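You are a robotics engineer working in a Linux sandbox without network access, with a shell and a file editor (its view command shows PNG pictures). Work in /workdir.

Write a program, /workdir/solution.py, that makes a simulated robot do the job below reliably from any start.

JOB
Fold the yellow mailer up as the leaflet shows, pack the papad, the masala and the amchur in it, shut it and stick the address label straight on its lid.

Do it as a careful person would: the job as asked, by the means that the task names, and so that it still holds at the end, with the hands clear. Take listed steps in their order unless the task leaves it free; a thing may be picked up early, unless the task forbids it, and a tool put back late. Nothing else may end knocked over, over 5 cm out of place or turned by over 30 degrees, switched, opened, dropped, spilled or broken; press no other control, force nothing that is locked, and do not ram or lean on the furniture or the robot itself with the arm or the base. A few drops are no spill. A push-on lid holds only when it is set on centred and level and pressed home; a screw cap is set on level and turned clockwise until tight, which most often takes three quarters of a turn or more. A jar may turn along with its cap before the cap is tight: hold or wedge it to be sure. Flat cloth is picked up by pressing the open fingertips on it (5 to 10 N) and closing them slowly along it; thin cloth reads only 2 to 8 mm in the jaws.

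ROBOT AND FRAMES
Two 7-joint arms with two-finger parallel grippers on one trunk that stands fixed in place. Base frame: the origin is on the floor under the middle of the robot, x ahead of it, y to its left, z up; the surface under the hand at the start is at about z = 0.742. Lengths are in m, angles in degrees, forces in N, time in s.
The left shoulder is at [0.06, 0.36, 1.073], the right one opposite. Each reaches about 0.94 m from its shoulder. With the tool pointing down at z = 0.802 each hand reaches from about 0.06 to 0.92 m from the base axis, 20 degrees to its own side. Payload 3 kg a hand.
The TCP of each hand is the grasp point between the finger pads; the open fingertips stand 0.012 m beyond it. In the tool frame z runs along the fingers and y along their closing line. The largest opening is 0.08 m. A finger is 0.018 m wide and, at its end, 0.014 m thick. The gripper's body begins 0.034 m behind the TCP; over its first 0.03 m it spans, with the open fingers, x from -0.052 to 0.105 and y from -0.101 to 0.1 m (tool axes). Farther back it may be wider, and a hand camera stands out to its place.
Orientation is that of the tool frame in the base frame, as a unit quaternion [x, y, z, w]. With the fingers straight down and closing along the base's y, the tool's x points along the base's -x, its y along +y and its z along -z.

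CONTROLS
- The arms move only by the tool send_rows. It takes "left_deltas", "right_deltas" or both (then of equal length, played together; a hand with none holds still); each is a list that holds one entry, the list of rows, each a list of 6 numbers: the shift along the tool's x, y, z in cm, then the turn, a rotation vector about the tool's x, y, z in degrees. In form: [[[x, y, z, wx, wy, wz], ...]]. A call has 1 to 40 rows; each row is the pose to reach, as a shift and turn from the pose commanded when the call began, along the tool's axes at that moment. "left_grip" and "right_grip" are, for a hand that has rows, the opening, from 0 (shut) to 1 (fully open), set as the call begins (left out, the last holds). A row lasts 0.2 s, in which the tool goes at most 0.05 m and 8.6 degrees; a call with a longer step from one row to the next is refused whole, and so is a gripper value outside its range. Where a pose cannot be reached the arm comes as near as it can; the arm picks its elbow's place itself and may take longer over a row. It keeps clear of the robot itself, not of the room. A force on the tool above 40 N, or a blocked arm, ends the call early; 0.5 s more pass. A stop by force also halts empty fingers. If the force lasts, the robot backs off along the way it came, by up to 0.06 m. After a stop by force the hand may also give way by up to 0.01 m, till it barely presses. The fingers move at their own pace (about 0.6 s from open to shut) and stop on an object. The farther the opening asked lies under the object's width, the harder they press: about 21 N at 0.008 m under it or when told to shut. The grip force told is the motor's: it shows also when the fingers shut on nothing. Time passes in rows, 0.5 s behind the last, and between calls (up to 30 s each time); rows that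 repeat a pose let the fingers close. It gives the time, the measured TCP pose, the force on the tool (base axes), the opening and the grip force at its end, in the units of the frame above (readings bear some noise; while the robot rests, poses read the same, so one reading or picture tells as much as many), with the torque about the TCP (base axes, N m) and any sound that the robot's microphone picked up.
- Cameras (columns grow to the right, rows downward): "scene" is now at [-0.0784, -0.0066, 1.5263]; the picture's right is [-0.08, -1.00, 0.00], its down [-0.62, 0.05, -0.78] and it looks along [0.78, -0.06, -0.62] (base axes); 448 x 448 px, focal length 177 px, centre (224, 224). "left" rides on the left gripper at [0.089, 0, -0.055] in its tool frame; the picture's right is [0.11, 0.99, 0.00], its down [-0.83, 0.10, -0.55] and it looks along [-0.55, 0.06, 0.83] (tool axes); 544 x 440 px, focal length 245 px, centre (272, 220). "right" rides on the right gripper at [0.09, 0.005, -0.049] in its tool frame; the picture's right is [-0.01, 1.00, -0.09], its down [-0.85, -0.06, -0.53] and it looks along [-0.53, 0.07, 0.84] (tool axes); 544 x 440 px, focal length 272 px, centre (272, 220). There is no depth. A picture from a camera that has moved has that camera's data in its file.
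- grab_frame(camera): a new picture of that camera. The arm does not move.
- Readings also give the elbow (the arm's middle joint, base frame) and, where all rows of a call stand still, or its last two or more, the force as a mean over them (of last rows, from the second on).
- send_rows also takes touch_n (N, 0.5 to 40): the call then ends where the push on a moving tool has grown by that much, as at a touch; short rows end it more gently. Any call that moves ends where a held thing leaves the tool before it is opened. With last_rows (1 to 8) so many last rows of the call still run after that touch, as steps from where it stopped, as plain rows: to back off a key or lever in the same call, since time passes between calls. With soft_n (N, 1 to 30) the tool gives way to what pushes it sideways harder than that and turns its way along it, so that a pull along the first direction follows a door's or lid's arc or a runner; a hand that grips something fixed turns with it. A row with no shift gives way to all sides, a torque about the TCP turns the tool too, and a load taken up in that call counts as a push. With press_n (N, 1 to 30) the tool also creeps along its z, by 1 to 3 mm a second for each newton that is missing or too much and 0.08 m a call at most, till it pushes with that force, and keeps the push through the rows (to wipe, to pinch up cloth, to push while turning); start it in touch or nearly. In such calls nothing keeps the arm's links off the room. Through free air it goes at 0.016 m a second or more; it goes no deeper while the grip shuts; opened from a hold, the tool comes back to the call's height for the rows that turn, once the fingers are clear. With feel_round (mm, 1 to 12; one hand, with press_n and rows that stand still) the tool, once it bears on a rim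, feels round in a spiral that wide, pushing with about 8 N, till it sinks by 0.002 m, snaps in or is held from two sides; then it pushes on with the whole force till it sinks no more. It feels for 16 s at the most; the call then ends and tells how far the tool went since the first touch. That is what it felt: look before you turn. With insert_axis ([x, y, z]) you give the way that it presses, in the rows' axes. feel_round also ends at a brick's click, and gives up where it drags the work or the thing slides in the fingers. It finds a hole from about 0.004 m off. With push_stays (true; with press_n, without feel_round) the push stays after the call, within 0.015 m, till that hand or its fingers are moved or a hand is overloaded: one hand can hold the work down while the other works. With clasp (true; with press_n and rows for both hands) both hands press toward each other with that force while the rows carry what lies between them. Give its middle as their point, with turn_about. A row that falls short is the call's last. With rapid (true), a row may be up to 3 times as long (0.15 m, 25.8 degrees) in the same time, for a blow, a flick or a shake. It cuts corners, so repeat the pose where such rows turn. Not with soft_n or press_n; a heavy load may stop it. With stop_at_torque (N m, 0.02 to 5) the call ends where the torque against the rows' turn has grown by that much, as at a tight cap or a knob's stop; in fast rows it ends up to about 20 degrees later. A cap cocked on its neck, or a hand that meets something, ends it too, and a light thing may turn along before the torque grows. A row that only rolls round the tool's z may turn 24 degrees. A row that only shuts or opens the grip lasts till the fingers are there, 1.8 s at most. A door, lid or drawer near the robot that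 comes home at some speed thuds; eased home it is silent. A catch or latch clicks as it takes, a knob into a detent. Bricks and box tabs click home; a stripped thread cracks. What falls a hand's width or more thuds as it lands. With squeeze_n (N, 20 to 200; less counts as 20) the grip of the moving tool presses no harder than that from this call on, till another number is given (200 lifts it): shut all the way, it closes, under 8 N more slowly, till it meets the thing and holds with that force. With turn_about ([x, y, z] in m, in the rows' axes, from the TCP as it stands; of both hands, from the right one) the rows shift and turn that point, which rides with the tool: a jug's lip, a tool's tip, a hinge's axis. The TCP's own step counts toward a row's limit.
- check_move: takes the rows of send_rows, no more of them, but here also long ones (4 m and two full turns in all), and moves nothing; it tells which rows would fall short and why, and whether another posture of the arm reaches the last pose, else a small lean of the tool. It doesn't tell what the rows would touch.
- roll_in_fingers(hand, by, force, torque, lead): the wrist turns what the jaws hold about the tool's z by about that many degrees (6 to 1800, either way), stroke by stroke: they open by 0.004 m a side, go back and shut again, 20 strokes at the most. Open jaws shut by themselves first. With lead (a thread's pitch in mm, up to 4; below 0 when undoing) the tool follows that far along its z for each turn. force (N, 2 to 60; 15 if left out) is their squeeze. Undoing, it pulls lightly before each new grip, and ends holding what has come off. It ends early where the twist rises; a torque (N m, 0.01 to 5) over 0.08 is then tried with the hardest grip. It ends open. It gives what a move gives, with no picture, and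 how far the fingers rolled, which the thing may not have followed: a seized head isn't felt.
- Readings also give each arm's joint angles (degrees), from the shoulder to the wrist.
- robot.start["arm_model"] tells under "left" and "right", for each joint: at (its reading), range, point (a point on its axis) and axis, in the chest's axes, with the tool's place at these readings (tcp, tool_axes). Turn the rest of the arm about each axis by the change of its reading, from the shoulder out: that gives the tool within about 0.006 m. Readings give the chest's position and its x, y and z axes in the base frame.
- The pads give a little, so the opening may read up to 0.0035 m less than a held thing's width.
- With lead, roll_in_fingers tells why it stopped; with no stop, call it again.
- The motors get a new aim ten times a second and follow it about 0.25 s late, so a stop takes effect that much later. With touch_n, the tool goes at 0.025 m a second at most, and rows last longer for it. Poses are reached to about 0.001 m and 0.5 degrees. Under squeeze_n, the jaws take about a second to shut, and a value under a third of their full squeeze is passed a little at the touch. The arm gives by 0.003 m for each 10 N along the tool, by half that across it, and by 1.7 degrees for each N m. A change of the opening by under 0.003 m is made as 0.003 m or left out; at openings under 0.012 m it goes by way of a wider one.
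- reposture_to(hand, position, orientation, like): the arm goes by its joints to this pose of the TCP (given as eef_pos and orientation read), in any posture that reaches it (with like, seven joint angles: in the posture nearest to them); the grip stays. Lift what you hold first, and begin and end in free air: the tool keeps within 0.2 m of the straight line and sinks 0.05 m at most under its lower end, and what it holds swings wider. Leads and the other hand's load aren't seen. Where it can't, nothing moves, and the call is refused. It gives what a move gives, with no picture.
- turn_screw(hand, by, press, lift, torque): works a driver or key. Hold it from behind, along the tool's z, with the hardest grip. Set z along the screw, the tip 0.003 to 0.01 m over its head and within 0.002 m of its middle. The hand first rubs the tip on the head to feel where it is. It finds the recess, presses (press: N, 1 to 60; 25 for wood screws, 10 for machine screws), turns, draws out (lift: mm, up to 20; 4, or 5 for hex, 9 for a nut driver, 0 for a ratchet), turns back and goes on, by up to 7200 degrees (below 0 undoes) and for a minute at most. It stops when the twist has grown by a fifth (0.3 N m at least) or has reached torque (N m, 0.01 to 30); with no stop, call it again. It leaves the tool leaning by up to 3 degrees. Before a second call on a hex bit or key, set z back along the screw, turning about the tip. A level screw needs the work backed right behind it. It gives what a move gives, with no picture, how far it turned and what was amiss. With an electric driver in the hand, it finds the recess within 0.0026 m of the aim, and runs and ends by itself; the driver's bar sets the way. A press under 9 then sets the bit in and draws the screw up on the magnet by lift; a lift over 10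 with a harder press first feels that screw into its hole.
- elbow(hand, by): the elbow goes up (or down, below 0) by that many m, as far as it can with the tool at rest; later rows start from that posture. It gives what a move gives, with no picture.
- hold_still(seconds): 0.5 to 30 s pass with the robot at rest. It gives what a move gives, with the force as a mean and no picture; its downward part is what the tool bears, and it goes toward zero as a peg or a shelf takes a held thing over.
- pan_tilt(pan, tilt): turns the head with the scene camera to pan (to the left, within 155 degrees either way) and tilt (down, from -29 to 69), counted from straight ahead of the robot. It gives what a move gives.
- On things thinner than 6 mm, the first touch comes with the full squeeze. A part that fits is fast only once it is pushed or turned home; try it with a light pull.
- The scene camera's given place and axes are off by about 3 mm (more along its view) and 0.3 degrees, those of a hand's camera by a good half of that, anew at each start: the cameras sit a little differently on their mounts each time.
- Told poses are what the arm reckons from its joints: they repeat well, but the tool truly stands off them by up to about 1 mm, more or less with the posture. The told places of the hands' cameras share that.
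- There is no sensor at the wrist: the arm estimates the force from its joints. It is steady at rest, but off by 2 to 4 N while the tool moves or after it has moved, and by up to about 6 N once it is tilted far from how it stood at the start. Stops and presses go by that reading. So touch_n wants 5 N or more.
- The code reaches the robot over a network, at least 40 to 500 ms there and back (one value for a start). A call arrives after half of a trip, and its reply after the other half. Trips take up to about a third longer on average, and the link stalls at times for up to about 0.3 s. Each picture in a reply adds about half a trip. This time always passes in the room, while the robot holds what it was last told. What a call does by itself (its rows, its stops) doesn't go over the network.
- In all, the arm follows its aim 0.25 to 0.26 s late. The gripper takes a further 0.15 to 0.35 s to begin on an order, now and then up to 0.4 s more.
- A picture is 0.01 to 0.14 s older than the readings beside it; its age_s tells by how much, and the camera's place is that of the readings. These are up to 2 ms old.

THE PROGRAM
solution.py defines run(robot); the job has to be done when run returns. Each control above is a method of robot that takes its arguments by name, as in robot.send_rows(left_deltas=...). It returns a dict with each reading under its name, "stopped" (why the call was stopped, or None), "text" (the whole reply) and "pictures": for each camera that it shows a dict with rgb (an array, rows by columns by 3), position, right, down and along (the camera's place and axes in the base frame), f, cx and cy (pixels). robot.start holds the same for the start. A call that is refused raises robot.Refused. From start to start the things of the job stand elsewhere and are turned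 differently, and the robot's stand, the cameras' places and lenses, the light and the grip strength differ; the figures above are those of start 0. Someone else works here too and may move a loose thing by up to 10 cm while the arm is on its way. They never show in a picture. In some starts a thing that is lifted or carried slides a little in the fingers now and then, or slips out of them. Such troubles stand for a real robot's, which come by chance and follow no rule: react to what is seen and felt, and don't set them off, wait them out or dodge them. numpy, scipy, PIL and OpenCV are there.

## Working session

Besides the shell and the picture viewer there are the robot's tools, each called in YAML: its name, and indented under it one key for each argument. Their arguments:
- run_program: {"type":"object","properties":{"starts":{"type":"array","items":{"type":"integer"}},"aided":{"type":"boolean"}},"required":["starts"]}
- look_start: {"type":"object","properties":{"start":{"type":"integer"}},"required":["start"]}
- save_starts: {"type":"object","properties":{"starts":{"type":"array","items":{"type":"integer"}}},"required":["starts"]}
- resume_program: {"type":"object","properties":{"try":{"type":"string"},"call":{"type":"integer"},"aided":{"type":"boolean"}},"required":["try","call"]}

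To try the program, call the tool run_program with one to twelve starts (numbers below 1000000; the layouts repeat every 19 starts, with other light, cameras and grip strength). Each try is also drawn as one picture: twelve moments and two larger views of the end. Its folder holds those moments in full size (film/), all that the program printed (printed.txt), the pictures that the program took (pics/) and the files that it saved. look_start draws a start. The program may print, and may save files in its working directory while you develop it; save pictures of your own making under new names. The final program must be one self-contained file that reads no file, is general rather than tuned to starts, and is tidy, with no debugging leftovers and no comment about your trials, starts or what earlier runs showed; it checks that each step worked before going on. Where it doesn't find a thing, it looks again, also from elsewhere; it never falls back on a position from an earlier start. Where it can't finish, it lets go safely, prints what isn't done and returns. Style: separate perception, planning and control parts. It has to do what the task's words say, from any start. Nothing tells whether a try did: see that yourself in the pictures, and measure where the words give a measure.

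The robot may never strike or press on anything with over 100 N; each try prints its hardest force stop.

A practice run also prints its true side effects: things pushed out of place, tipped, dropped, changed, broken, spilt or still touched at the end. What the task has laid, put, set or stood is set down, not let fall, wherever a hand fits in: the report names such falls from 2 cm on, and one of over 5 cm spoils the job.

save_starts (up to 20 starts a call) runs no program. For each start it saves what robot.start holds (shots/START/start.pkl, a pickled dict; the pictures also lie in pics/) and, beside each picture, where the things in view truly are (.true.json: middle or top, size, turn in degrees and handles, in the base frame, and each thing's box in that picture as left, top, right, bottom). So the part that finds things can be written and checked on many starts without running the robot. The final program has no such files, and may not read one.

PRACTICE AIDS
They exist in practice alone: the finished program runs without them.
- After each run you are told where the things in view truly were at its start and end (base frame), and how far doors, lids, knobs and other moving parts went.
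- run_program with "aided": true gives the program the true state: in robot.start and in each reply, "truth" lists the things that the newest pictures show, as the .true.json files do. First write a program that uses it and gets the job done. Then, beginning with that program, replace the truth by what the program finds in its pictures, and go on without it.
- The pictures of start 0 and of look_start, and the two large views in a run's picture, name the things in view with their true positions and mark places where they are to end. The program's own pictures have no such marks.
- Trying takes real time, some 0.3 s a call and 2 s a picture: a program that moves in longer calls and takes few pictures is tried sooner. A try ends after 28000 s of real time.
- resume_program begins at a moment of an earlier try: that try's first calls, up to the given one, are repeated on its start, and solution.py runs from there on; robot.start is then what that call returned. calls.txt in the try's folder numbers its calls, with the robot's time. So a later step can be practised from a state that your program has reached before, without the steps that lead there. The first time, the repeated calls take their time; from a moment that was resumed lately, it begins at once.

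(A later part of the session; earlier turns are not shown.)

```bash
cd /workdir && cat src/a_geometry.py src/b_fit.py
```

```text
"""Folds a roll-end mailer, packs three cartons in it, shuts it and sticks the address label on.

The file has four parts: geometry, perception, planning and control.
Lengths are in metres, angles in degrees, forces in newtons.
"""
import contextlib
import copy
import itertools
import math
import re
from dataclasses import dataclass, field, replace
from functools import partial

import cv2
import numpy as np
from scipy.spatial import KDTree
from scipy.spatial.distance import cdist
from scipy.spatial.transform import Rotation

# ======================================================================================
# Geometry
# ======================================================================================

HANDS = ('left', 'right')
CAMERAS = HANDS + ('scene',)
OTHER = {'left': 'right', 'right': 'left'}
SIGN = {'left': -1, 'right': 1}     # the side of the mailer (its u axis) on which a hand works
TIP = 0.0127                        # from the TCP to the end of the fingers
FINGER = 0.014                      # thickness of a finger
JAWS = 0.08                         # widest opening
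CARD = 0.003                        # thickness of the mailer's card
RIM = 0.0066                        # width of the strip on top of a double wall
UP = np.array([0., 0., 1.])
DOWN = np.diag([-1., 1., -1.])
SQUARE = np.array([[-1, -1], [1, -1], [1, 1], [-1, 1]]) / 2


def unit(v):
    v = np.asarray(v, float)
    return v / np.maximum(np.linalg.norm(v, axis=-1, keepdims=True), 1e-12)


def cs(angle):
    return math.cos(math.radians(angle)), math.sin(math.radians(angle))


def wrap(angle, period=360):
    return (angle + period / 2) % period - period / 2


def turn(vector):
    """The rotation matrix of a rotation vector given in degrees."""
    size = math.hypot(*vector)
    if size < 1e-9:
        return np.eye(3)
    x, y, z = (part / size for part in vector)
    cross = np.array([[0, -z, y], [z, 0, -x], [-y, x, 0]])
    c, s = cs(size)
    return np.eye(3) + s * cross + (1 - c) * cross @ cross


def rz(angle):
    return turn((0, 0, angle))


def tool_axes(pose):
    """A hand's pose is [x, y, z, yaw, lean toward x, lean toward y]; these are its tool axes."""
    return turn((-pose[5], pose[4], 0)) @ rz(pose[3]) @ DOWN


def pose_of(position, axes, near_yaw):
    up = -axes[:, 2]
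    lean = unit(up[:2]) * math.degrees(math.atan2(math.hypot(*up[:2]), up[2]))
    upright = turn((lean[1], -lean[0], 0)) @ axes @ DOWN
    yaw = math.degrees(math.atan2(upright[1, 0], upright[0, 0]))
    return np.array([*position, near_yaw + wrap(yaw - near_yaw), *lean])


def tip_pose(point, yaw, lean=(0, 0), offset=(0, 0, 0)):
    """The pose that brings the middle of the fingers' end, plus an offset in tool axes, to a point."""
    pose = np.array([0, 0, 0, yaw, *lean], float)
    pose[:3] = point - tool_axes(pose) @ (np.add(offset, (0, 0, TIP)))
    return pose


def tip_of(pose):
    return pose[:3] + tool_axes(pose)[:, 2] * TIP


def shifted(pose, by):
    return pose + np.r_[by, 0, 0, 0]


def raised(pose, by):
    return shifted(pose, by * UP)


def shoulder(hand):
    return np.array([0.06, -0.36 * SIGN[hand]])


def bearing(hand, point):
    """The direction from a shoulder to a point: the yaw at which that hand's wrist is not rolled."""
    x, y = point[:2] - shoulder(hand)
    return math.degrees(math.atan2(y, x))


def lift(flat, z):
    """Points of the plane, at a height."""
    flat = np.asarray(flat, float)
    return np.concatenate([flat, np.full(flat.shape[:-1] + (1,), z)], -1)


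def hand_balls(pose, opening):
    """Balls (middle and radius) that cover a hand."""
    balls = [(0, s * (opening / 2 + y), z, r) for s in (-1, 1) for y, z, r in ((.007, .003, .015), (.017, -.022, .019))]
    balls += [(0, y, -0.066, 0.037) for y in (-0.072, -0.036, 0, 0.036, 0.072)]
    balls += [(-0.04, 0, -0.063, 0.026), (0.055, 0, -0.085, 0.016), (0.094, 0, -0.063, 0.024)]
    balls += [(0, 0, -z, 0.052) for z in (0.13, 0.18, 0.23)]
    balls = np.array(balls)
    balls[:, :3] = balls[:, :3] @ tool_axes(pose).T + pose[:3]
    return balls


class ArmModel:
    """The kinematics of one arm."""

    def __init__(self, told, chest):
        self.zero, self.range = np.array(told['at']), np.array(told['range'])
        self.points = np.array(told['point'] + [told['tcp']]) + chest
        self.axes, self.tool = unit(told['axis']), np.array(told['tool_axes']).T

    def place(self, joints):
        """The places of the joints and the TCP, the joints' axes, and the tool's axes."""
        turned, shift, points, axes = np.eye(3), np.zeros(3), [], []
        for point, axis, angle in zip(self.points, self.axes, joints - self.zero):
            points.append(turned @ point + shift)
            axes.append(turned @ axis)
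            step = turn(axis * angle)
            turned, shift = turned @ step, shift + turned @ (point - step @ point)
        return np.array(points + [turned @ self.points[-1] + shift]), np.array(axes), turned @ self.tool

    def reach(self, pose, joints, elbow=None):
        """The joint angles nearest to `joints` that give a pose, or None.

        `elbow` is how far the elbow is to stand to the left of the line from the shoulder to the wrist.
        """
        for _ in range(40):
            points, axes, tool = self.place(joints)
            error = np.r_[pose[:3] - points[-1], Rotation.from_matrix(tool_axes(pose) @ tool.T).as_rotvec()]
            slope = np.vstack([np.cross(axes, points[-1] - points[:-1]).T, axes.T])
            if elbow is not None:
                left = unit(np.cross(UP, points[5] - points[0]))
                error = np.r_[error, elbow - (points[3] - points[0]) @ left]
                slope = np.vstack([slope, np.cross(axes, points[3] - points[:-1]) @ left * (np.arange(7) < 3)])
            if np.abs(error).max() < 1e-3:
                return joints
            step = np.degrees(slope.T @ np.linalg.solve(slope @ slope.T + 1e-4 * np.eye(len(error)), error))
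            joints = np.clip(joints + step * min(1, 25 / np.abs(step).max()), *self.range.T)
        return None

    def balls(self, joints):
        """Balls that cover the arm from the shoulder to the wrist."""
        points = self.place(joints)[0]
        return lift(np.vstack([np.linspace(points[0], points[3], 5), np.linspace(points[3], points[5], 8)[1:]]), 0.08)


@dataclass
class Block:
    """An upright cuboid: the middle of its foot, its turn and its size."""
    x: float
    y: float
    z: float
    yaw: float
    length: float
    width: float
    height: float

    @property
    def origin(self):
        return np.array([self.x, self.y, self.z])

    def to_base(self, points):
        return np.asarray(points, float) @ rz(self.yaw).T + self.origin

    def to_local(self, points):
        return (np.asarray(points, float) - self.origin) @ rz(self.yaw)

    def corners(self, z=0.):
        return self.to_base(lift(SQUARE * (self.length, self.width), z))

    def gap(self, points):
        """How far points of the plane lie outside the footprint; negative inside."""
        out = np.abs((points[..., :2] - (self.x, self.y)) @ rz(self.yaw)[:2, :2]) - (self.length / 2, self.width / 2)
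        return np.linalg.norm(np.maximum(out, 0), axis=-1) + np.minimum(out.max(-1), 0)

    def slabs(self):
        """Name -> (outline half way through the thickness, vector from there to one face)."""
        return {'body': (self.corners(self.height / 2), UP * self.height / 2)}

    def get(self, name):
        return getattr(self, name)

    def but(self, **values):
        return replace(self, **values)


@dataclass
class Mailer(Block):
    """The mailer: its floor and its hinge angles. Its u axis points right, its v axis toward the lid."""
    angles: dict = field(default_factory=dict)

    def get(self, name):
        return getattr(self, name) if hasattr(self, name) else self.angles.get(name, 0.)

    def but(self, **values):
        hinges = {name: values.pop(name) for name in list(values) if not hasattr(self, name)}
        return replace(self, angles={**self.angles, **hinges}, **values)

    def pattern(self):
        """Panel name -> (parent, point on its hinge, direction away from it, outline) on the flat blank."""
        a, b, h = self.length / 2, self.width / 2, self.height
        wing, flap, ear = h - 0.0095, 0.9 * h - 0.002, 0.9 * b + 0.001
        e, w, f = a - 0.003, a - 0.0105, a - 0.0153
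        v1, v2 = b + h, 3 * b + h - 0.002
        u1, u2, u3 = a + h, a + h + RIM, a + 2 * h + RIM - 0.002

        def band(u, low, high):
            return [(-u, low), (u, low), (u, high), (-u, high)]

        corner = [(f + 0.025 * (c - 1), v2 + flap + 0.025 * (s - 1)) for c, s in map(cs, (0, 22.5, 45, 67.5, 90))]
        panels = {
            'floor': (None, (0, 0), (1, 0), band(a, -b, b)),
            'front': ('floor', (0, -b), (0, -1), band(e, 0.0004 - v1, -b)),
            'back': ('floor', (0, b), (0, 1), band(e, b, v1)),
            'lid': ('back', (0, v1), (0, 1), band(w, v1, v2)),
            'flap': ('lid', (0, v2), (0, 1), [(-f, v2), (f, v2)] + corner + [(-u, v) for u, v in corner[::-1]])}
        ear_shape = [(e, b + 0.002), (e + ear - 0.004, b + 0.0025), (e + ear, b + 0.0065), (e + ear, b + 0.69 * h),
                     (e + 0.47 * ear, v1 - 0.004), (e, v1 - 0.003)]
        curve = [(0, 0.003), (0.2, 0.005), (0.45, 0.012), (0.7, 0.024), (0.88, 0.036), (1, 0.047)]
        wing_shape = [(w + k * wing, v1 + d) for k, d in curve] + [(w + wing, v2 - 0.0075 - wing / 3), (w, v2 - 0.0075)]
        for side, s in SIGN.items():
            def add(name, parent, hinge, shape, t=1):
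                panels[f'{side}_{name}'] = parent, (s * hinge, 0), (s, 0), [(s * u, t * v) for u, v in shape][::s * t]
            add('outer', 'floor', a, [(a, -b - 0.0015), (u1, -b - 0.0015), (u1, b + 0.0015), (a, b + 0.0015)])
            add('rim', side + '_outer', u1, [(u1, CARD - b), (u2, CARD - b), (u2, b - CARD), (u1, b - CARD)])
            add('inner', side + '_rim', u2, [(u2, CARD - b), (u3, 0.006 - b), (u3, b - 0.006), (u2, b - CARD)])
            add('front_ear', 'front', e, ear_shape, -1)
            add('back_ear', 'back', e, ear_shape)
            add('wing', 'lid', w, wing_shape)
        return panels

    def carried_by(self, name):
        """A panel and all that hang on it."""
        return sum((self.carried_by(other) for other, (parent, *_) in self.pattern().items() if parent == name), [name])

    def slabs(self):
        placed, out = {None: (rz(self.yaw), self.origin)}, {}
        for name, (parent, at, away, outline) in self.pattern().items():
            axes, origin = placed[parent]
            at = np.array([*at, CARD / 2])
            fold = turn((self.get(name) * away[1], -self.get(name) * away[0], 0))
            axes, origin = placed[name] = axes @ fold, origin + axes @ (at - fold @ at)
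            out[name] = lift(outline, CARD / 2) @ axes.T + origin, axes[:, 2] * CARD / 2
        return out


# ======================================================================================
# Perception
# ======================================================================================

MOUNT_SPREAD = np.array([0.002, 0.002, 0.003, 0.2, 0.2, 0.2])   # how far a camera may sit off its told place


class View:
    """A picture with its camera; `mount` corrects the camera's told place, `robot` are balls that hide things."""

    def __init__(self, camera, picture, mount=None, robot=None):
        self.camera = camera
        self.rgb = cv2.GaussianBlur(np.asarray(picture['rgb'], np.float32), (0, 0), 0.6)
        self.focal = picture['f']
        self.centre = np.array([picture['cx'], picture['cy']]) - 0.5
        self.told = np.array(picture['position']), np.array([picture[key] for key in ('right', 'down', 'along')])
        self.mount = np.zeros(6) if mount is None else mount
        self.robot = np.zeros((0, 4)) if robot is None else robot

    @property
    def eye(self):
        return self.told[0] + self.mount[:3] @ self.told[1]

    def within(self, origin, axes):
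        """The same view for points that are given in another frame."""
        view = copy.copy(self)
        view.told = (self.told[0] - origin) @ axes, self.told[1] @ axes
        view.robot = np.c_[(self.robot[:, :3] - origin) @ axes, self.robot[:, 3]]
        return view

    def pixels(self, points, nudge=0):
        mount = self.mount + nudge
        seen = ((points - self.told[0]) @ self.told[1].T - mount[:3]) @ turn(mount[3:])
        return self.centre + self.focal * seen[..., :2] / np.maximum(seen[..., 2:], 1e-3)

    def shows(self, points):
        """Which points lie in the picture and not behind the robot."""
        at = self.pixels(points)
        clear = np.all((at > 3) & (at < np.array(self.rgb.shape[1::-1]) - 4), -1)
        rays, far = unit(points - self.eye), np.linalg.norm(points - self.eye, axis=-1)
        for ball in self.robot:
            middle = ball[:3] - self.eye
            if np.linalg.norm(middle) > ball[3] + 0.02:
                along = rays @ middle
                clear &= (along < 0) | (along > far) | (middle @ middle - along ** 2 > ball[3] ** 2)
        return clear

    def sample(self, at):
        if not at.size:
            return np.zeros(at.shape[:-1] + (3,))
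        rows = np.clip(at, -9, 9999).astype(np.float32).reshape(-1, at.shape[-2], 2)
        colours = cv2.remap(self.rgb, rows, None, cv2.INTER_LINEAR, borderMode=cv2.BORDER_REPLICATE)
        return colours.reshape(at.shape[:-1] + (3,))

    def colours(self, points):
        return self.sample(self.pixels(points))


def plane_grid(low, high, cell):
    axes = [np.arange(a, b, cell) for a, b in zip(low, high)]
    return np.stack(np.meshgrid(*axes, indexing='ij'), -1)


def slab_corners(model):
    """The corners of all slabs: first those of one face, then those of the other."""
    slabs = model.slabs().values()
    return np.vstack([outline + side * half for side in (1, -1) for outline, half in slabs])


def first_hit(slabs, eye, points):
    """For each slab and point, where the ray from the eye meets the slab (1 is at the point)."""
    rays, hits = points - eye, []
    for outline, half in slabs:
        sides = rays @ np.cross(outline - eye, np.roll(outline, -1, 0) - eye).T
        reach = (outline[0] - eye) @ half / (rays @ half + 1e-15)
        hits.append(np.where((np.all(sides > 0, -1) | np.all(sides < 0, -1)) & (reach > 0), reach, np.inf))
    return np.array(hits)


class Contour:
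    """Points along the edges that one view shows of a model: its silhouette, and other edges that are no creases."""

    def __init__(self, model, view, spacing, only=None):
        self.view = view
        names, slabs = np.array(list(model.slabs())), list(model.slabs().values())
        sizes = [len(outline) for outline, _ in slabs]
        middle = np.vstack([outline for outline, _ in slabs])
        follower = np.concatenate([np.roll(np.arange(n), -1) + at - n for n, at in zip(sizes, np.cumsum(sizes))])
        counts = (np.linalg.norm(middle[follower] - middle, axis=1) / spacing).astype(int)
        start = np.repeat(np.arange(len(middle)), counts)
        end, slab = follower[start], np.repeat(np.arange(len(slabs)), sizes)[start]
        share = np.concatenate([(np.arange(n) + 0.5) / max(n, 1) for n in counts])[:, None]
        half = np.array([half for _, half in slabs])[slab]
        along = unit(middle[end] - middle[start])
        points = middle[start] + share * (middle[end] - middle[start])
        to_eye = unit(view.eye - points)
        cut = (cdist(points, points) + (slab[:, None] == slab)).min(1) > 0.55 * spacing
        facing = np.sum(unit(half) * to_eye, 1)
        side = np.sign(facing)
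        points = points + side[:, None] * half
        beyond = 0.004 * unit(np.cross(along, to_eye)) * side[:, None]
        hits = first_hit(slabs, view.eye, np.array([points + share * beyond for share in (-0.5, 0.3, 1)]))
        hits[slab, :, np.arange(len(slab))] = np.inf
        inside, outside = hits[:, 0].min(0), hits[:, 1:].min((0, 1))
        keep = view.shows(points) & (np.abs(facing) > 0.12) & (inside > 1) & (np.isinf(outside) | cut & (outside > 1))
        if only is not None:
            keep &= np.isin(names[slab], only)
        other_face = len(middle) * (side < 0)
        self.start, self.end = (start + other_face)[keep], (end + other_face)[keep]
        self.share, self.facing, self.names = share[keep], side[keep, None], names[slab][keep]
        self.points, self.beyond = points[keep], beyond[keep]

    def pixels(self, corners, nudge=0, further=0):
        return self.view.pixels(corners[self.start] + (self.share + further) * (corners[self.end] - corners[self.start]),
                                nudge)

    def match(self, corners, tone, reach):
        """Looks across each edge point for a drop in tone. Returns pixels, normals, offsets and weights."""
        at = self.pixels(corners)
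        along = unit(self.pixels(corners, further=0.01) - at)
        normal = np.c_[-along[:, 1], along[:, 0]] * self.facing
        steps = np.arange(-2.5 * reach - 2, 2.5 * reach + 2.01, 0.5)
        line = at[:, None] + steps[:, None] * normal[:, None]
        colours = np.mean([self.view.sample(line + k * along[:, None]) for k in (-1.2, 0, 1.2)], 0)
        drop, steps = np.maximum(tone(self.view, colours), 0), steps[2:-2]
        peak = np.zeros_like(drop, bool)
        peak[:, 1:-1] = (drop[:, 1:-1] > drop[:, :-2]) & (drop[:, 1:-1] >= drop[:, 2:])
        before, after = np.roll(drop, 1, 1), np.roll(drop, -1, 1)
        place = steps + 0.25 * peak * (after - before) / (2 * drop - before - after + 1e-9)
        votes = peak * drop ** 3 / (1 + drop ** 3) * np.sqrt(drop / (drop.max(1, keepdims=True) + 1e-9))
        votes = votes * np.exp(-0.5 * (place / reach) ** 2)
        return at, normal, (votes * place).sum(1) / (votes.sum(1) + 1e-9), votes.max(1)


def fit_edges(model, spreads, views, tone, reaches=(8, 5, 3, 2, 1.3, 1, 1), spacing=0.005, only=None, mounts=()):
    """Moves the values named in `spreads` till the model's edges lie on those in the views.

    The mounts of the cameras named in `mounts` are corrected too, in place.
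    Returns the model and, for each slab, how well each of its visible edge points was found (0 to 1).
    """
    names, spread = list(spreads), np.array(list(spreads.values()))
    moved = np.zeros(len(names) + 6 * len(mounts))
    for reach in reaches:
        corners = slab_corners(model)
        varied = [slab_corners(model.but(**{name: model.get(name) + 0.01 * spreads[name]})) for name in names]
        normal_matrix, pull, found = np.eye(len(moved)), -moved, {}
        for view in views:
            contour = Contour(model, view, spacing, only)
            if not len(contour.start):
                continue
            at, normal, offset, weight = contour.match(corners, tone, reach)
            changed = [contour.pixels(other) for other in varied]
            for camera in mounts:
                changed += [contour.pixels(corners, nudge * (camera == view.camera))
                            for nudge in np.diag(0.01 * MOUNT_SPREAD)]
            slope = np.sum((np.array(changed) - at) * normal, -1) / 0.01
            normal_matrix += slope * weight @ slope.T / (reach + 1) ** 2
            pull += slope * weight @ offset / (reach + 1) ** 2
            for name in set(contour.names):
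                found.setdefault(name, []).extend(weight[contour.names == name])
        step = np.linalg.solve(normal_matrix, pull)
        moved += step
        model = model.but(**{name: model.get(name) + by for name, by in zip(names, step[:len(names)] * spread)})
        for camera, by in zip(mounts, step[len(names):].reshape(-1, 6)):
            next(view for view in views if view.camera == camera).mount[:] += by * MOUNT_SPREAD
    return model, found


def quality(found, least=40):
    weights = sum(found.values(), [])
    return sum(weights) / max(len(weights), least)


def falls(values):
    return values[:, :-4] - values[:, 4:]


def card_tone(rgb):
    return np.maximum(np.minimum(rgb[..., 0], rgb[..., 1]) - 0.65 * rgb[..., 2], 0) + 15


def blank_edge(view, colours):
    tone = card_tone(colours) + 0.3 * colours[..., 1]
    return falls(tone) / (0.1 * tone.mean(1, keepdims=True))


def find_blank(view, guess, spreads):
    """Searches a view for the flat blank at any place and turn. Returns it and the quality of the match."""
    cell, half = 0.005, 64
    grid = plane_grid((0.0, -0.95), (1.3, 0.75), cell)
    points = lift(grid, guess.z + CARD)
    slope = np.stack(np.gradient(cv2.GaussianBlur(np.log(card_tone(view.colours(points))), (0, 0), 1)), -1)
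    slope *= (view.shows(points) / (np.linalg.norm(slope, axis=-1) + 0.08))[..., None]
    slope = cv2.GaussianBlur(slope.astype(np.float32), (0, 0), 2)
    tries = []
    for yaw in range(0, 360, 6):
        shape = np.zeros((2 * half + 1,) * 2, np.float32)
        for outline, _ in guess.but(x=0, y=0, yaw=yaw).slabs().values():
            cv2.fillConvexPoly(shape, np.round(outline[:, 1::-1] / cell + half).astype(np.int32), 1)
        score = cv2.matchTemplate(slope, np.stack(np.gradient(shape), -1), cv2.TM_CCORR)
        row, column = np.unravel_index(score.argmax(), score.shape)
        tries.append((score.max(), *grid[row + half, column + half], wrap(yaw)))
    fits = [fit_edges(guess.but(x=x, y=y, yaw=yaw), spreads, [view], blank_edge)
            for _, x, y, yaw in sorted(tries)[-4:]]
    return max(((model, quality(found, 200)) for model, found in fits), key=lambda fit: fit[1])


SPRINGY = ['front', 'back', 'lid', 'flap'] + [f'{side}_{part}' for side in HANDS for part in ('front_ear', 'back_ear', 'wing')]


def card_edge(view, colours):
    yellow = np.maximum(colours[..., :2].min(-1) - colours[..., 2], 0) + 30
    return np.maximum(blank_edge(view, colours), falls(yellow) / (0.2 * yellow.mean(1, keepdims=True)))


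def search_place(box, views, reach=0.112, swing=36):
    """The place, within a distance and a turn of where the mailer was, at which its outline shows best."""
    shifts = lift(plane_grid((-reach, -reach), (reach + 1e-4,) * 2, 0.008).reshape(-1, 1, 2), 0)
    turns, scores = np.arange(-swing, swing + 1, 4), 0
    for view in views:
        contour = Contour(box, view, 0.012)
        pairs = contour.points + np.array([-2, 2])[:, None, None, None] * contour.beyond - box.origin
        tones = (np.log(card_tone(view.colours(pairs @ rz(angle).T + box.origin + shifts)) + 20) for angle in turns)
        scores += np.array([np.clip(inner - outer, -0.5, 0.5).sum(-1) for inner, outer in tones])
    angle, shift = np.unravel_index(scores.argmax(), scores.shape)
    return box.but(x=box.x + shifts[shift, 0, 0], y=box.y + shifts[shift, 0, 1], yaw=box.yaw + turns[angle])


def any_edge(view, colours):
    return np.linalg.norm(falls(colours), axis=-1) / (0.06 * np.linalg.norm(colours.mean(1, keepdims=True), axis=-1) + 3)


def panel_quality(box, views, name):
    """How well the edges show of a panel and of all that hangs on it."""
    corners, panels = slab_corners(box), box.carried_by(name)
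    weights = np.concatenate([Contour(box, view, 0.005, panels).match(corners, any_edge, 1.5)[3] for view in views])
    return (weights.sum() + 4) / (len(weights) + 10)


def fit_mailer(box, views, loose=()):
    """Fits the mailer's place and hinges. Those named in `loose` are searched for if they are not where they should be."""
    spreads = dict(x=0.005, y=0.005, yaw=3, **dict.fromkeys(SPRINGY, 4))
    box, found = fit_edges(box, spreads, views, card_edge, (5, 3, 2, 1.3, 1))
    for name in loose:
        if panel_quality(box, views, name) < 0.58:
            turned = [box.but(**{name: angle}) for angle in range(0, 111, 5)]
            box, found = fit_mailer(max(turned, key=lambda model: panel_quality(model, views, name)), views)
    return box, found


def follow_mailer(box, views, loose):
    """Finds the mailer again, even if it has been moved. Returns it and the quality of the match."""
    fits = [fit_mailer(guess, views, loose) for guess in (box, search_place(box, views))]
    return max(((model, quality(found, 150)) for model, found in fits), key=lambda fit: fit[1])
```

```bash
cd /workdir && cat src/d_1folds.py src/d_3pack.py
```

```text
# ======================================================================================
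# Planning
# ======================================================================================

BACK_OF_FINGER = JAWS / 2 + FINGER      # from the tool's axis to the back of a wide open finger
SIDE_V = -0.022                         # where along a side wall the fingers work, clear of the lid


def at(block, point, twist=0, lean=(0, 0), offset=(0, 0, 0)):
    """The hand pose for a point of a block's frame. With no twist, the hand's camera is on the block's near side."""
    return tip_pose(block.to_base(point), block.yaw + 90 + twist, rz(block.yaw)[:2, :2] @ lean, offset)


def nudged(block, pose, u=0., v=0., z=0.):
    return shifted(pose, rz(block.yaw) @ (u, v, z))


def between(corners, weights):
    """Evenly spread values from corner to corner, one for each weighted unit of change."""
    values = []
    for start, end in zip(corners, corners[1:]):
        count = math.ceil(np.abs(np.subtract(end, start))[:len(weights)] @ weights)
        values += list(np.linspace(start, end, max(count, 1) + 1)[1:])
    return values


def measuring_poses(box, hand):
    """Views of the blank from three sides and heights, which also tell how the hand's camera sits."""
    middle = box.to_base((0, 0.05, 0))
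    toward = bearing(hand, middle)
    x, y = middle[:2] - 0.04 * np.array(cs(toward))
    return [np.array([x, y, box.z + z, yaw, *(10 * np.array(cs(yaw)))])
            for yaw, z in zip(toward + SIGN[hand] * np.array([-50, 15, 90]), (0.25, 0.13, 0.2))]


def aside_pose(box, hand):
    return np.array([0.42, -0.5 * SIGN[hand], box.z + 0.26, 0, 0, 0])


def watch_pose(box, hand):
    s = SIGN[hand]
    return at(box, (s * 0.18, -0.03, 0.27), s * 55, (-s * 2, 4))


def standby_pose(box, hand):
    return at(box, (SIGN[hand] * 0.23, -0.04, 0.12), SIGN[hand] * 45)


def floor_hold(box, hand, u):
    """Holds the floor down while the other hand raises the front or the back wall."""
    return at(box, (u, 0.015, 0.0045), 0, (0, 15)) if hand == 'left' else at(box, (u, -0.012, CARD), 0, (0, 3))


def crease_hold(box, hand):
    """One finger on the floor, near the back wall, and one on the side panel."""
    return at(box, (SIGN[hand] * (box.length / 2 + 0.026), box.width / 2 - 0.047, CARD))


def panel_hold(box, hand, twist=70, lean=0):
    s = SIGN[hand]
    return at(box, (s * (box.length / 2 + box.height + 0.03), 0, CARD + lean / 1e4), s * twist, (s * lean, 0))


def wall_hold(box, hand, u, back):
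    """One finger on the top edge of the front wall, the hand leaning out of the way."""
    s, v = SIGN[hand], -box.width / 2 - min(box.height * cs(box.get('front'))[0] + 0.002, 0.007)
    return at(box, (s * u, v, box.height), s * 30, (s * 16, -back), (0, s * JAWS / 2, 0))


def pry_pose(box, hinge, out, twist, opening, angle, radius, z=0.):
    """The back of a finger against a panel's free edge, `radius` from its hinge."""
    (c, s), out = cs(angle), np.array(out, float)
    point = (*(hinge + out * (radius * c + CARD / 2 * s)), CARD / 2 * (1 - c) + radius * s + z)
    return at(box, point, twist, -out, (0, -opening / 2 - FINGER, 0))


def front_pry(box):
    return (lambda *where: pry_pose(box, (0.035, -box.width / 2), (0, -1), 90, JAWS, *where)), box.height - 0.0015


def front_pose(box, angle):
    """The back of a finger under the front wall, which stands at this angle."""
    (c, s), radius = cs(angle), box.height - 0.0015
    radius, overlap = (radius, np.clip(radius * s - 0.001, 0, 0.012)) if angle <= 90 else (radius - 0.012, 0)
    out = radius * c + CARD / 2 * s - 0.0025 * max(c, 0)
    return at(box, (0.06, -box.width / 2 - out, CARD / 2 * (1 - c) + radius * s), 90,
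              (np.clip((angle - 10) / 4, 0, 15), 1), (0, -BACK_OF_FINGER, -overlap))


def back_lever(box):
    """The back wall is raised by the far edge of the left wing: that place's u, and its distance from the hinge."""
    return -box.length / 2 - 0.009, box.height + box.width - 0.0175


def back_pry(box):
    u, radius = back_lever(box)
    return (lambda *where: pry_pose(box, (u, box.width / 2), (0, 1), -71, 0, *where)), radius


def back_pose(box, angle):
    (c, s), (u, radius) = cs(angle), back_lever(box)
    radius, overlap = (radius, np.interp(angle, (50, 80), (0.005, 0.014))) if angle <= 90 else (radius - 0.014, 0)
    point = (u, box.width / 2 + radius * c + CARD / 2 * s - 0.002 * max(c, 0),
             max(0.001, CARD / 2 * (1 - c) + radius * s - overlap))
    lean = -np.clip(angle - 8, 0, 25), np.clip((angle - 10) * 0.6, 0, 15) - 1
    return at(box, point, -71 - min(19, angle / 4), lean, (0, -FINGER, 0))


def ear_pose(box, hand, wall, angle):
    """The back of a finger against an ear of the front or back wall."""
    s, t, overlap = SIGN[hand], 1 if wall == 'back' else -1, 0.012
    out, up = cs(np.interp(angle, (-12, 15), (np.clip(box.get(wall) - 2, 74, 87), 87)))
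    upward, inward, sideways = np.array([0, t * out, up]), np.array([0, -t * up, out]), np.array([s, 0., 0.])
    c, sine = cs(angle)
    along, normal = sideways * c + inward * sine, inward * c - sideways * sine
    point = (np.array([s * (box.length / 2 - 0.0033), t * box.width / 2, CARD / 2]) - normal * CARD / 2
             + upward * (0.69 * box.height - 0.0135 - t * 0.0025) + along * (0.45 * box.width - overlap * (angle >= 90)))
    twist = s * t * np.interp(angle, (15, 55), (35, 0))
    lean = np.interp(angle, (15, 55), (30, 22)) * np.array(cs(twist - 90)) * (t > 0)
    return at(box, point, twist, lean, (-t * (0.009 - overlap * (angle < 90)), s * BACK_OF_FINGER, -0.002))


def side_opening(box):
    """The jaws while a side wall is rolled: the outer finger has to come down outside the wall."""
    return max(0.044, box.height - 0.013)


def side_pose(box, hand, hinge, outer=0, curl=0, overlap=0., bite=0., lean=-1):
    """The inner finger at the free edge of a side panel whose outer wall stands at `outer`, its inner wall at
    `curl` to that. The finger first pushes with its back, then with its end, and at last pulls with its pad."""
    s, slope, radius, pad = SIGN[hand], outer + curl, box.height - 0.002, side_opening(box) / 2
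    c, sine = cs(slope)
    if slope <= 90 - lean:
        offset = (0, s * (pad + FINGER), -overlap)
    elif slope <= 180 - lean:
        radius, offset = radius - overlap, (0, s * (pad + FINGER), 0)
    else:
        radius, offset = radius - overlap - FINGER, (0, s * pad, 0)
    u, z = (np.array([hinge - bite, CARD / 2]) + box.height * np.array(cs(outer)) + RIM * np.array(cs(outer + curl / 2))
            + CARD / 2 * np.array([sine, -c]) + radius * np.array([c, sine]))
    return at(box, (s * u, SIDE_V, z), 0, (s * lean, 0), offset)


def side_strokes(box, hand, hinge):
    """Raises the inner panel, then the outer wall under it, and rolls the inner panel over into the box."""
    strokes = [
        [(0, 0, 0, .003, -1), (0, 2, 0, .003, -1), (0, 6, 0, .003, -1), (0, 25, .001, .003, -1),
         (0, 40, .002, .0025, -1), (0, 56, .004, .0015, 14), (0, 78, .013, 0, 16)],
        [(45, 76, .013, 0, 14)], [(90, 76, .013, 0, 8)], [(90, 90, .011, 0, 0)], [(90, 115, .007, 0, 0)],
        [(90, 140, -.002, 0, 0)]]
    strokes = [before[-1:] + stroke for before, stroke in zip([[]] + strokes, strokes)]
    return [[side_pose(box, hand, hinge, *values) for values in between(stroke, (1 / 6, 1 / 9))] for stroke in strokes]


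def lock_pose(box, hand, u, z, lean=0):
    """Astride a double wall, with the palm `z` above it; the lean swings the fingertips outward."""
    return at(box, (u, SIDE_V, box.height + z), 0, (-SIGN[hand] * lean, 0), (0, 0, -0.047))


def wing_pose(box, hand, angle, gap=0.):
    (c, sine), s, radius = cs(angle), SIGN[hand], box.height - 0.017
    point = (s * (box.length / 2 - 0.011 + radius * c + (CARD / 2 + gap) * sine),
             box.width / 2 - 0.002 - radius * sine + (CARD / 2 + gap) * c, box.height + 0.052)
    return at(box, point, 0, (s * 35, -np.interp(angle, (30, 90), (0, 8))),
              (0.008 * np.clip((90 - angle) / 10, -1, 1), s * BACK_OF_FINGER, 0))


def flap_point(box, lid, flap, radius):
    """The v and z of a point on the outside of the tuck flap."""
    (c, s), reach = cs(lid), box.width - 0.0033
    knee = np.array([box.width / 2 - reach * s, box.height + CARD / 2 + reach * c])
    c, s = cs(lid + flap)
    return knee + radius * np.array([-s, c]) + CARD / 2 * np.array([c, s])


def flap_pose(box, lid, flap, above=0.):
    """Shut fingers on the flap's edge, then on its back."""
    length = 0.9 * box.height
    radius, across = (length, 0.002) if lid + flap <= 90 else (length - 0.016, -FINGER)
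    v, z = flap_point(box, lid, flap, radius)
    return at(box, (0.025, v, z + above), 90, (0, -np.interp(lid + flap, (95, 160), (0, 15))), (0, across, 0))


def flap_way(box, *corners):
    return [flap_pose(box, *values) for values in between(corners, (0.2, 0.1))]


def knee_pose(box, lid, flap, opening, above=0.):
    """The jaws astride the crease between lid and flap, the near pad on the flap."""
    v, z = flap_point(box, lid, flap, 0.032)
    return at(box, (0, v, z + above), 90, (0, -np.interp(lid, (25, 65), (0, 25))), (0, opening / 2, 0))


def tuck_way(box, opening):
    """Slides the flap down behind the front wall while the far finger brings the lid down."""
    return [at(box, (0, v - box.width / 2, box.height + z), 90, (0, -lean), (0, opening / 2, 0))
            for lean, v, z in ((22, 0.006, 0.004), (12, -0.001, 0.003), (4, -0.002, 0.003), (0, -0.002, 0.001))]


def stands(box):
    """The work has two stages: on the flat blank, and once its front and back walls stand."""
    return box.get('back') > 60


def working_poses(box):
    """The poses of this stage that take the hands farthest from the mailer, or lowest: (hand, pose, opening)."""
    if not stands(box):
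        return [('left', floor_hold(box, 'left', 0), JAWS), ('right', panel_hold(box, 'right', 90, 10), JAWS),
                ('left', nudged(box, back_pose(box, 2), v=0.02), 0),
                *(('right', front_pose(box, angle), JAWS) for angle in (5, 145)),
                *(('left', back_pose(box, angle), 0) for angle in (20, 35, 150))]
    poses = [('right', panel_hold(box, 'right'), JAWS), ('right', flap_pose(box, 2, 0), 0)]
    for hand, s in SIGN.items():
        poses += [(hand, pose, JAWS) for pose in (
            wall_hold(box, hand, 0.07, 18), nudged(box, wing_pose(box, hand, 0, 0.012), u=s * 0.035),
            ear_pose(box, hand, 'back', 20), ear_pose(box, hand, 'back', 140),
            *(nudged(box, ear_pose(box, hand, wall, angle), u=s * out)
              for wall in ('front', 'back') for angle, out in ((-12, 0.045), (66, 0.07))))]
        poses += [(hand, side_pose(box, hand, box.length / 2, *values), side_opening(box))
                  for values in ((0, 0, 0, -0.007), (0, 56, 0.004, 0, 14))]
    return poses


def carton_watch_pose(point, hand, twist=0, height=0.13):
    """A pose from which the hand's camera sees a place on the table from close by."""
    out = point[:2] - shoulder(hand)
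    spot = shoulder(hand) + out * min(1, 0.74 / np.linalg.norm(out))
    yaw = bearing(hand, point) / 2 + twist
    return np.array([*spot, point[2] + height, yaw, *(8 * np.array(cs(yaw)))])


def raised_clear(pose, room, tall):
    """A pose, raised till the open hand is clear of the room and of other tall things."""
    poses = [raised(pose, z) for z in np.arange(0, 0.17, 0.02)]
    return next((pose for pose in poses if hand_gap(pose, JAWS, room, tall) > 0.01), poses[-1])


def way_round(box, room, hand, pose):
    """From above a pose near the table to the side of the open box: clear of its lid and the room, short, and low."""
    s, lid = SIGN[hand], standing_lid(box)
    start, end = raised(pose, 0.035), at(box, (s * (lid.length / 2 + 0.11), -0.04, 0.045), 0, (0, -GRIP_LEAN))
    spots = box.to_base(lift(plane_grid((0.14, 0.06), (0.35, 0.31), 0.04).reshape(-1, 2) * (s, 1), 0.045 + TIP))
    middles = [(start + end) / 2] + [np.r_[spot, turned] for spot in spots for turned in np.linspace(start[3:], end[3:], 3)]

    def cost(way):
        poses = np.linspace(way[:-1], way[1:], 7).reshape(-1, 6)
        balls = np.array([np.vstack([hand_balls(pose, 0.04), np.r_[pose[:3], 0.04]]) for pose in poses])
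        lack = (shortfall(room_gap(room, balls), 0.03) + shortfall(ball_gap(lid, balls), 0.02)
                + strain(hand, poses) / 3)
        return ((lack / 0.006) ** 2).mean() + np.linalg.norm(np.diff(way[:, :3], axis=0), axis=1).sum() / 0.1 + way[0, 2] / 0.04

    return list(min((raised(np.array([start, middle, end]), z) for middle in middles for z in (0, 0.07)), key=cost))


def packing_pose(box, back, u, z, v=0., tilt=0., aside=0.):
    """A held carton, whose middle lies `back` beyond the fingertips, with its bottom at u, z in the box."""
    return at(box, (u, v + 0.0017 - back, z + GRIP_HEIGHT), 0, (-tilt, -GRIP_LEAN), (0, aside, 0))


def plan_packing(box, widths, index):
    """The places (u, z, v, tilt, aside) through which a carton goes in.

    The fingers leave no room to set a carton against a wall. So the first goes in right of the middle, the second
    pushes it to the right wall and goes in left of the middle, and the third, tilted, pushes the second to the
    left wall and goes between them.
    """
    width, top = widths[index], CARD + CARTON_HEIGHT
    gap = min((box.length - 0.025 - sum(widths)) / 4, 0.007)
    edge, reach = box.length / 2 - 0.0125 - gap, box.length / 2 - 0.038
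    low = max(CARD + 0.0015, box.height - 0.04 - GRIP_HEIGHT)
    over = max(low, top + 0.002 - GRIP_HEIGHT)
    if index == 0:
        return [(reach - width / 2, low)]
    if index == 1:
        u = width / 2 - reach
        return [(u, over), (edge - widths[0] - width / 2, over), (u, over), (u, low)]
    tilt = np.clip(math.degrees((0.0695 - box.height) / 0.075), 0, 9.5)
    u = max(edge - widths[0] - gap - width, widths[1] - reach + 0.004)
    pushes = [(side, top - 0.0045, 0, tilt, width / 2) for side in (u, widths[1] - edge, widths[1] - edge + gap)]
    return pushes + [((widths[1] - widths[0]) / 2, over + 0.0005)]


LABEL_LEAN = 55                         # the fingers come at the label from aslant, one above it and one below
LABEL_GRIP = 0.0255                     # from the label's middle to the fingertips
LABEL_U = 0.12                          # where the leaflet shows the label, as a share of the mailer's length


def slanted(block, point, roll, drop=0., lean=LABEL_LEAN):
    """The fingers pointing along a block's v axis and down, the hand's camera to one side (roll is 1 or -1)."""
    return at(block, point, 90 * roll, (0, -lean), (0, drop * roll, 0))


def label_pick_way(label, roll, lean):
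    return [slanted(label, (0, -LABEL_GRIP - back, 0.003 + z), roll, lean=lean)
            for back, z in ((0.05, 0.12), (0.035, 0), (0, 0), (0, 0.15))]


def label_pose(box, roll, v, z, drop=0.):
    return slanted(box, (LABEL_U * box.length, v, box.height + 0.002 + z), roll, drop)


def label_lay_way(box, roll):
    """Brings the label's drooping far end to its place on the lid, then lowers the held end about it."""
    free = LABEL_GRIP + LABEL_SIZE[1] / 2 - 0.0005
    arc = [(0.0345 - math.sqrt(free ** 2 - z ** 2) + 0.074 * (0.04 - z), z)
           for z in (0.04, 0.035, 0.03, 0.025, 0.02, 0.016, 0.013)]
    return [label_pose(box, roll, v, z) for v, z in [(-0.02, 0.16), (-0.015, 0.05)] + arc]


def label_frame(box, pose):
    """The origin and the axes of the plane in which the label droops from the fingers over the box."""
    across, ahead = rz(box.yaw)[:, 0], tool_axes(pose)[:, 2]
    return tip_of(pose), np.c_[across, ahead, np.cross(across, ahead)] @ turn((-4, 0, 0))


def label_correction(box, pose, held):
    """What to add to the hand's poses when the label has turned in the fingers."""
    tip, axes = label_frame(box, pose)
    back = turn(-held.yaw * axes[:, 2])
    middle = tip + axes @ (held.x, held.y, 0)
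    return pose_of(tip + LABEL_GRIP * axes[:, 1] + back @ (pose[:3] - middle), back @ tool_axes(pose), pose[3]) - pose


def label_place(box):
    return Block(*box.to_base((LABEL_U * box.length, 0, box.height + 0.001)), box.yaw, *LABEL_SIZE)


def label_leave_way(box, roll):
    """Draws the lower finger out from under the label."""
    return [label_pose(box, roll, v, z, 0.003) for v, z in ((-0.0245, 0.013), (-0.04, 0.013), (-0.06, 0.013), (-0.09, 0.16))]


def dab_pose(box, v, z, lean=0):
    """The left hand's fingertips over the label."""
    return at(box, (LABEL_U * box.length, v, box.height + 0.002 + z), -160, (-0.22 * lean, lean))


def plan_posture(arm, way, obstacles):
    """The joint angles at the first pose from which an arm follows a way best: (cost, joints)."""
    best, tried = (math.inf, None), []
    for turned, swung, rolled, wound in itertools.product((-40, 0, 40), (-50, 0, 50), (-120, -40, 40, 120), (-130, 30)):
        joints = first = arm.reach(way[0], np.array([turned, 30., swung, 125, rolled, 55, wound]))
        if first is None or any(np.abs(first - other).max() < 15 for other in tried):
            continue
        tried.append(first)
        cost = 0
        for pose in way:
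            joints = arm.reach(pose, joints)
            if joints is None:
                break
            margin = np.minimum(joints - arm.range[:, 0], arm.range[:, 1] - joints).min()
            gap = min(ball_gap(block, arm.balls(joints)) for block in obstacles)
            cost = max(cost, (shortfall(margin, 30) / 12) ** 2 + (shortfall(gap, 0.05) / 0.02) ** 2 + (joints[2] / 90) ** 2)
        else:
            best = min(best, (cost, first), key=lambda option: option[0])
    return best


def turning_poses(box, change, height):
    """Both hands' poses, pressing on the rims of the side walls, as the shut box is turned on the spot."""
    return {hand: [at(box.but(yaw=box.yaw + angle), (s * box.length / 2, 0, box.height - 0.001 + height), s * 90, (s * 12, 0))
                   for angle in np.linspace(0, change, 8)] for hand, s in SIGN.items()}


def plan_laying(arm, box, room, roll):
    laying = label_lay_way(box, roll)
    return plan_posture(arm, [laying[0], laying[-1]] + label_leave_way(box, roll)[2:], (room.table, room.feeder, box))


def plan_turning(arm, box, room):
    """How far to turn the box for labelling: the wrist cannot point the fingers straight away from the shoulder."""
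    return next((change for change in (0, -15, -25) if plan_laying(arm, box.but(yaw=box.yaw + change), room, 1)[0] < 3), -35)


def plan_label(arm, label, box, room):
    """Which way round the hand takes the label: (cost, roll, way for taking it, posture at the start of that way)."""
    plans = []
    for roll in (1, -1):
        extra, _ = plan_laying(arm, box, room, roll)
        for lean in (LABEL_LEAN, 42):
            way = label_pick_way(label, roll, lean)
            cost, taking = plan_posture(arm, way, (room.table, room.feeder, box))
            plans.append((cost + extra + (LABEL_LEAN - lean) / 4, roll, way, taking))
    return min(plans, key=lambda plan: plan[0])
```

```bash
cd /workdir && cat dev/trk.py dev/mk.sh dev/ed.py dev/lg.sh; cat tmp/t5.py; cat tmp/pq.py; ls dev tmp | head -150
```

```text
exec(open('/workdir/dev/lib.py').read())
ANGLE={'front wall':'front','back wall':'back','lid':'lid','tuck flap':'flap'}
for h_ in HANDS: ANGLE.update({f'{h_} {a}':f'{h_}_{b}' for a,b in (('outer wall','outer'),('wall top','rim'),('inner wall','inner'),('front ear','front_ear'),('back ear','back_ear'),('lid wing','wing'))})
def short(k): return ''.join(w[0] for w in k.split('_')) if '_' in k else k[:2]
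_s=start(0); ARMS={h:ArmModel(_s['arm_model'][h],_s['chest position']) for h in HANDS}
def tracks(run,only=None):
    """yields (n, where, views, prior, expected, truth pose+angles, fresh angle names)"""
    d='/workdir/runs/'+run.replace('_','_start'); R=[json.loads(l) for l in open(d+'/raw.jsonl')]
    fs=sorted([f for f in glob.glob(d+'/pics/*.png') if '/000_' not in f],key=lambda f:int(os.path.basename(f).split('_')[0])); P=dict(zip([r['n'] for r in R if r['call']=='grab_frame'],fs))
    f=open(d+'/tracks.pkl','rb')
    while 1:
        try: n0,n1,prior,e,box,mounts=pickle.load(f)
        except EOFError: return
        if only and n1 not in only or n0+1 not in P: continue
        last=[r for r in R[:n0] if 'left_eef_pos' in r][-1]
        balls=np.vstack([hand_balls(pose_of(np.array(last[h+'_eef_pos']),Rotation.from_quat(last[h+'_orientation']).as_matrix(),0),last[h+'_gripper_width']) for h in HANDS]+[ARMS[h].balls(np.array(last[h+'_joint angles'])) for h in HANDS])
        views=[View(P[n][:-4].split('_')[-1],pic(P[n]),mounts[P[n][:-4].split('_')[-1]],balls) for n in range(n0+1,n1+1) if n in P]
        T={t['name'].replace('yellow mailer ',''):t for r in R[n0:n1] for t in r.get('truth',[])}; prior=Mailer(**prior); A={ANGLE[k]:T[k]['now'] for k in ANGLE if k in T}
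        t=prior.but(**e).but(**A)
        if 'yellow mailer' in T: m=T['yellow mailer']; t=t.but(x=m['centre'][0],y=m['centre'][1],yaw=m['yaw'])
        else:
            k=[k for k in ('front wall','back wall','left outer wall','right outer wall') if k in T]
            if k: dd=np.mean([np.array(T[q]['centre'])-t.slabs()[ANGLE[q]][0].mean(0) for q in k],0); t=t.but(x=t.x+dd[0],y=t.y+dd[1])
        yield n1,'/'.join(w.split('+')[0].replace('fold_','') for w in R[n0]['where'] if not w.startswith('track')),views,prior,e,t,A,T
#!/bin/bash
# mk.sh TRUTH FIRST LAST FROM
cd /workdir; (cat src/[a-f]_*.py dev/spy.py; echo "TRUTH,FIRST,LAST,FROM=${1:-0},${2:-0},${3:-99},'$4'"; cat dev/x_job.py $X) > solution.py; python3 -m py_compile solution.py
def sub(f,*pairs):
    f='/workdir/src/'+[x for x in __import__('os').listdir('/workdir/src') if x.startswith(f)][0]; s=open(f).read()
    for a,b in zip(pairs[::2],pairs[1::2]):
        if isinstance(a,tuple): i=s.index(a[0]); j=s.index(a[1],i) if a[1] else len(s); s=s[:i]+b+s[j:]
        else: assert s.count(a)==1,(a,s.count(a)); s=s.replace(a,b)
    open(f,'w').write(s)
#!/bin/bash
# lg.sh RUN START [maxlines]: only the noteworthy log lines
python3 - "$@" <<'P'
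import sys,re
L=open(f'/workdir/runs/{sys.argv[1]}_start{sys.argv[2]}/log.txt').read().split('\n'); head=None; o=[]; last=None
for l in L:
    if l.startswith('=='): head=l; 
    big=False; m=re.search(r'\] \w+ (?:moved )?(-?[\d.]+),(-?[\d.]+),(-?[\d.]+)',l)
    if m: big=max(abs(float(x)) for x in m.groups())>float(sys.argv[4] if len(sys.argv)>4 else 6)
    if ('!!' in l or 'STOP' in l and 'survey' not in l or '##' in l or 'FAILED' in l or big or 'END' in l or 'tilt' in l or 'Error' in l or 'File' in l):
        l=re.sub(r"hand out of reach, row \d+ \(row \d+:","REACH",l).replace("'","").replace('the force on the tool','F')[:125]; k=re.sub(r'[-\d.]+','',l)[:45]
        if k==last: continue
        last=k
        if head and head!=l: o.append(head)
        head=None; o.append(l)
print('---',sys.argv[2]); print('\n'.join(o[:int(sys.argv[3]) if len(sys.argv)>3 else 25]))
P
exec(open('/workdir/dev/trk.py').read())
ims=[]
for a in sys.argv[1:]:
  run,ns=a.split(':')
  for n,w,views,prior,e,t,A,T in tracks(run,[int(a) for a in ns.split(',')]):
    ims+=[draw(v,[],1) for v in views]
sheet(ims,3)
exec(open('/workdir/dev/trk.py').read())
for run in sys.argv[1:]:
    o=[]
    for n,w,views,prior,e,t,A,T in tracks(run):
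        if not e: continue
        b,f=fit_mailer(t,views)
        o+=[f'{short(k)}{b.get(k):.0f}:{panel_quality(b,views,k)*100:.0f}' for k in e]
    print(run,*o)
dev:
base.py
calls.py
clear.py
data.py
dry.py
dry2.py
dry_stubs.py
e1.py
e2.py
e3.py
ed.py
fitc.py
fitc2.py
inhand.py
kin.py
last.sh
lg.sh
lib.py
mk.sh
model.py
mont.py
moves.py
opt_ear.py
opt_ear2.py
raw.py
scan.py
seq.py
seq1.py
seq2.py
spy.py
surv.py
trk.py
trkeval.py
x.py
x_job.py
x_label.py

tmp:
a.png
b.png
bd.pkl
cal.pkl
cl.py
dry
e.py
g.py
k.py
lay.py
mem.py
o1
o1.txt
o2
o2.txt
oldplans
opt_ear.py
opt_ear2.py
opt_ear3.py
ov0.png
ov1.png
plan0.pkl
plan1.pkl
plan10.pkl
plan11.pkl
plan12.pkl
plan13.pkl
plan14.pkl
plan15.pkl
plan16.pkl
plan17.pkl
plan18.pkl
plan2.pkl
plan3.pkl
plan4.pkl
plan5.pkl
plan6.pkl
plan7.pkl
plan8.pkl
plan9.pkl
pq.py
rec.pkl
rec_x.py
room.pkl
scan.py
self.pkl
st.py
st2.py
sv.py
t.py
t1.py
t2.py
t3.py
t4.py
t5.py
t6.py
tk.py
u.py
x1.py
```

```bash
cd /workdir && ls | head -50; ls runs 2>/dev/null | tail -30; dev/lg.sh 074 4 60 | tail -30
```

```text
__pycache__
dev
pics
runs
shots
solution.py
src
src_bak_072
start0
tmp
072_start31
072_start33
072_start35
072_start37
072_start4
072_start41
073_start21
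073_start22
073_start28
073_start29
073_start30
073_start32
073_start34
073_start36
073_start38
073_start4
073_start41
073_start7
074_start28
074_start32
074_start34
074_start38
074_start39
074_start4
074_start43
074_start44
074_start46
074_start50
074_start54
074_start56
--- 4
== 2 @68 t=144 drag
[78] STOP [slide+11, drag+9] in row 7 (right hand): F passed its limit at 40
== 10 @263 t=612 roll_side
[302] ## [clicks+3, lock+15] heard click
== 18 @511 t=1108 tuck
[520] STOP [tuck+7] in row 12 (right hand): the held thing left the tool; the commanded
!! While trying to shut the lid: row 1 steps farther than a row can; nothing moved
== 21 @549 t=1188 lay_label
!! While trying to lay the label on the lid: the mailer is not where it was
FAILED lay the label on the lid
```

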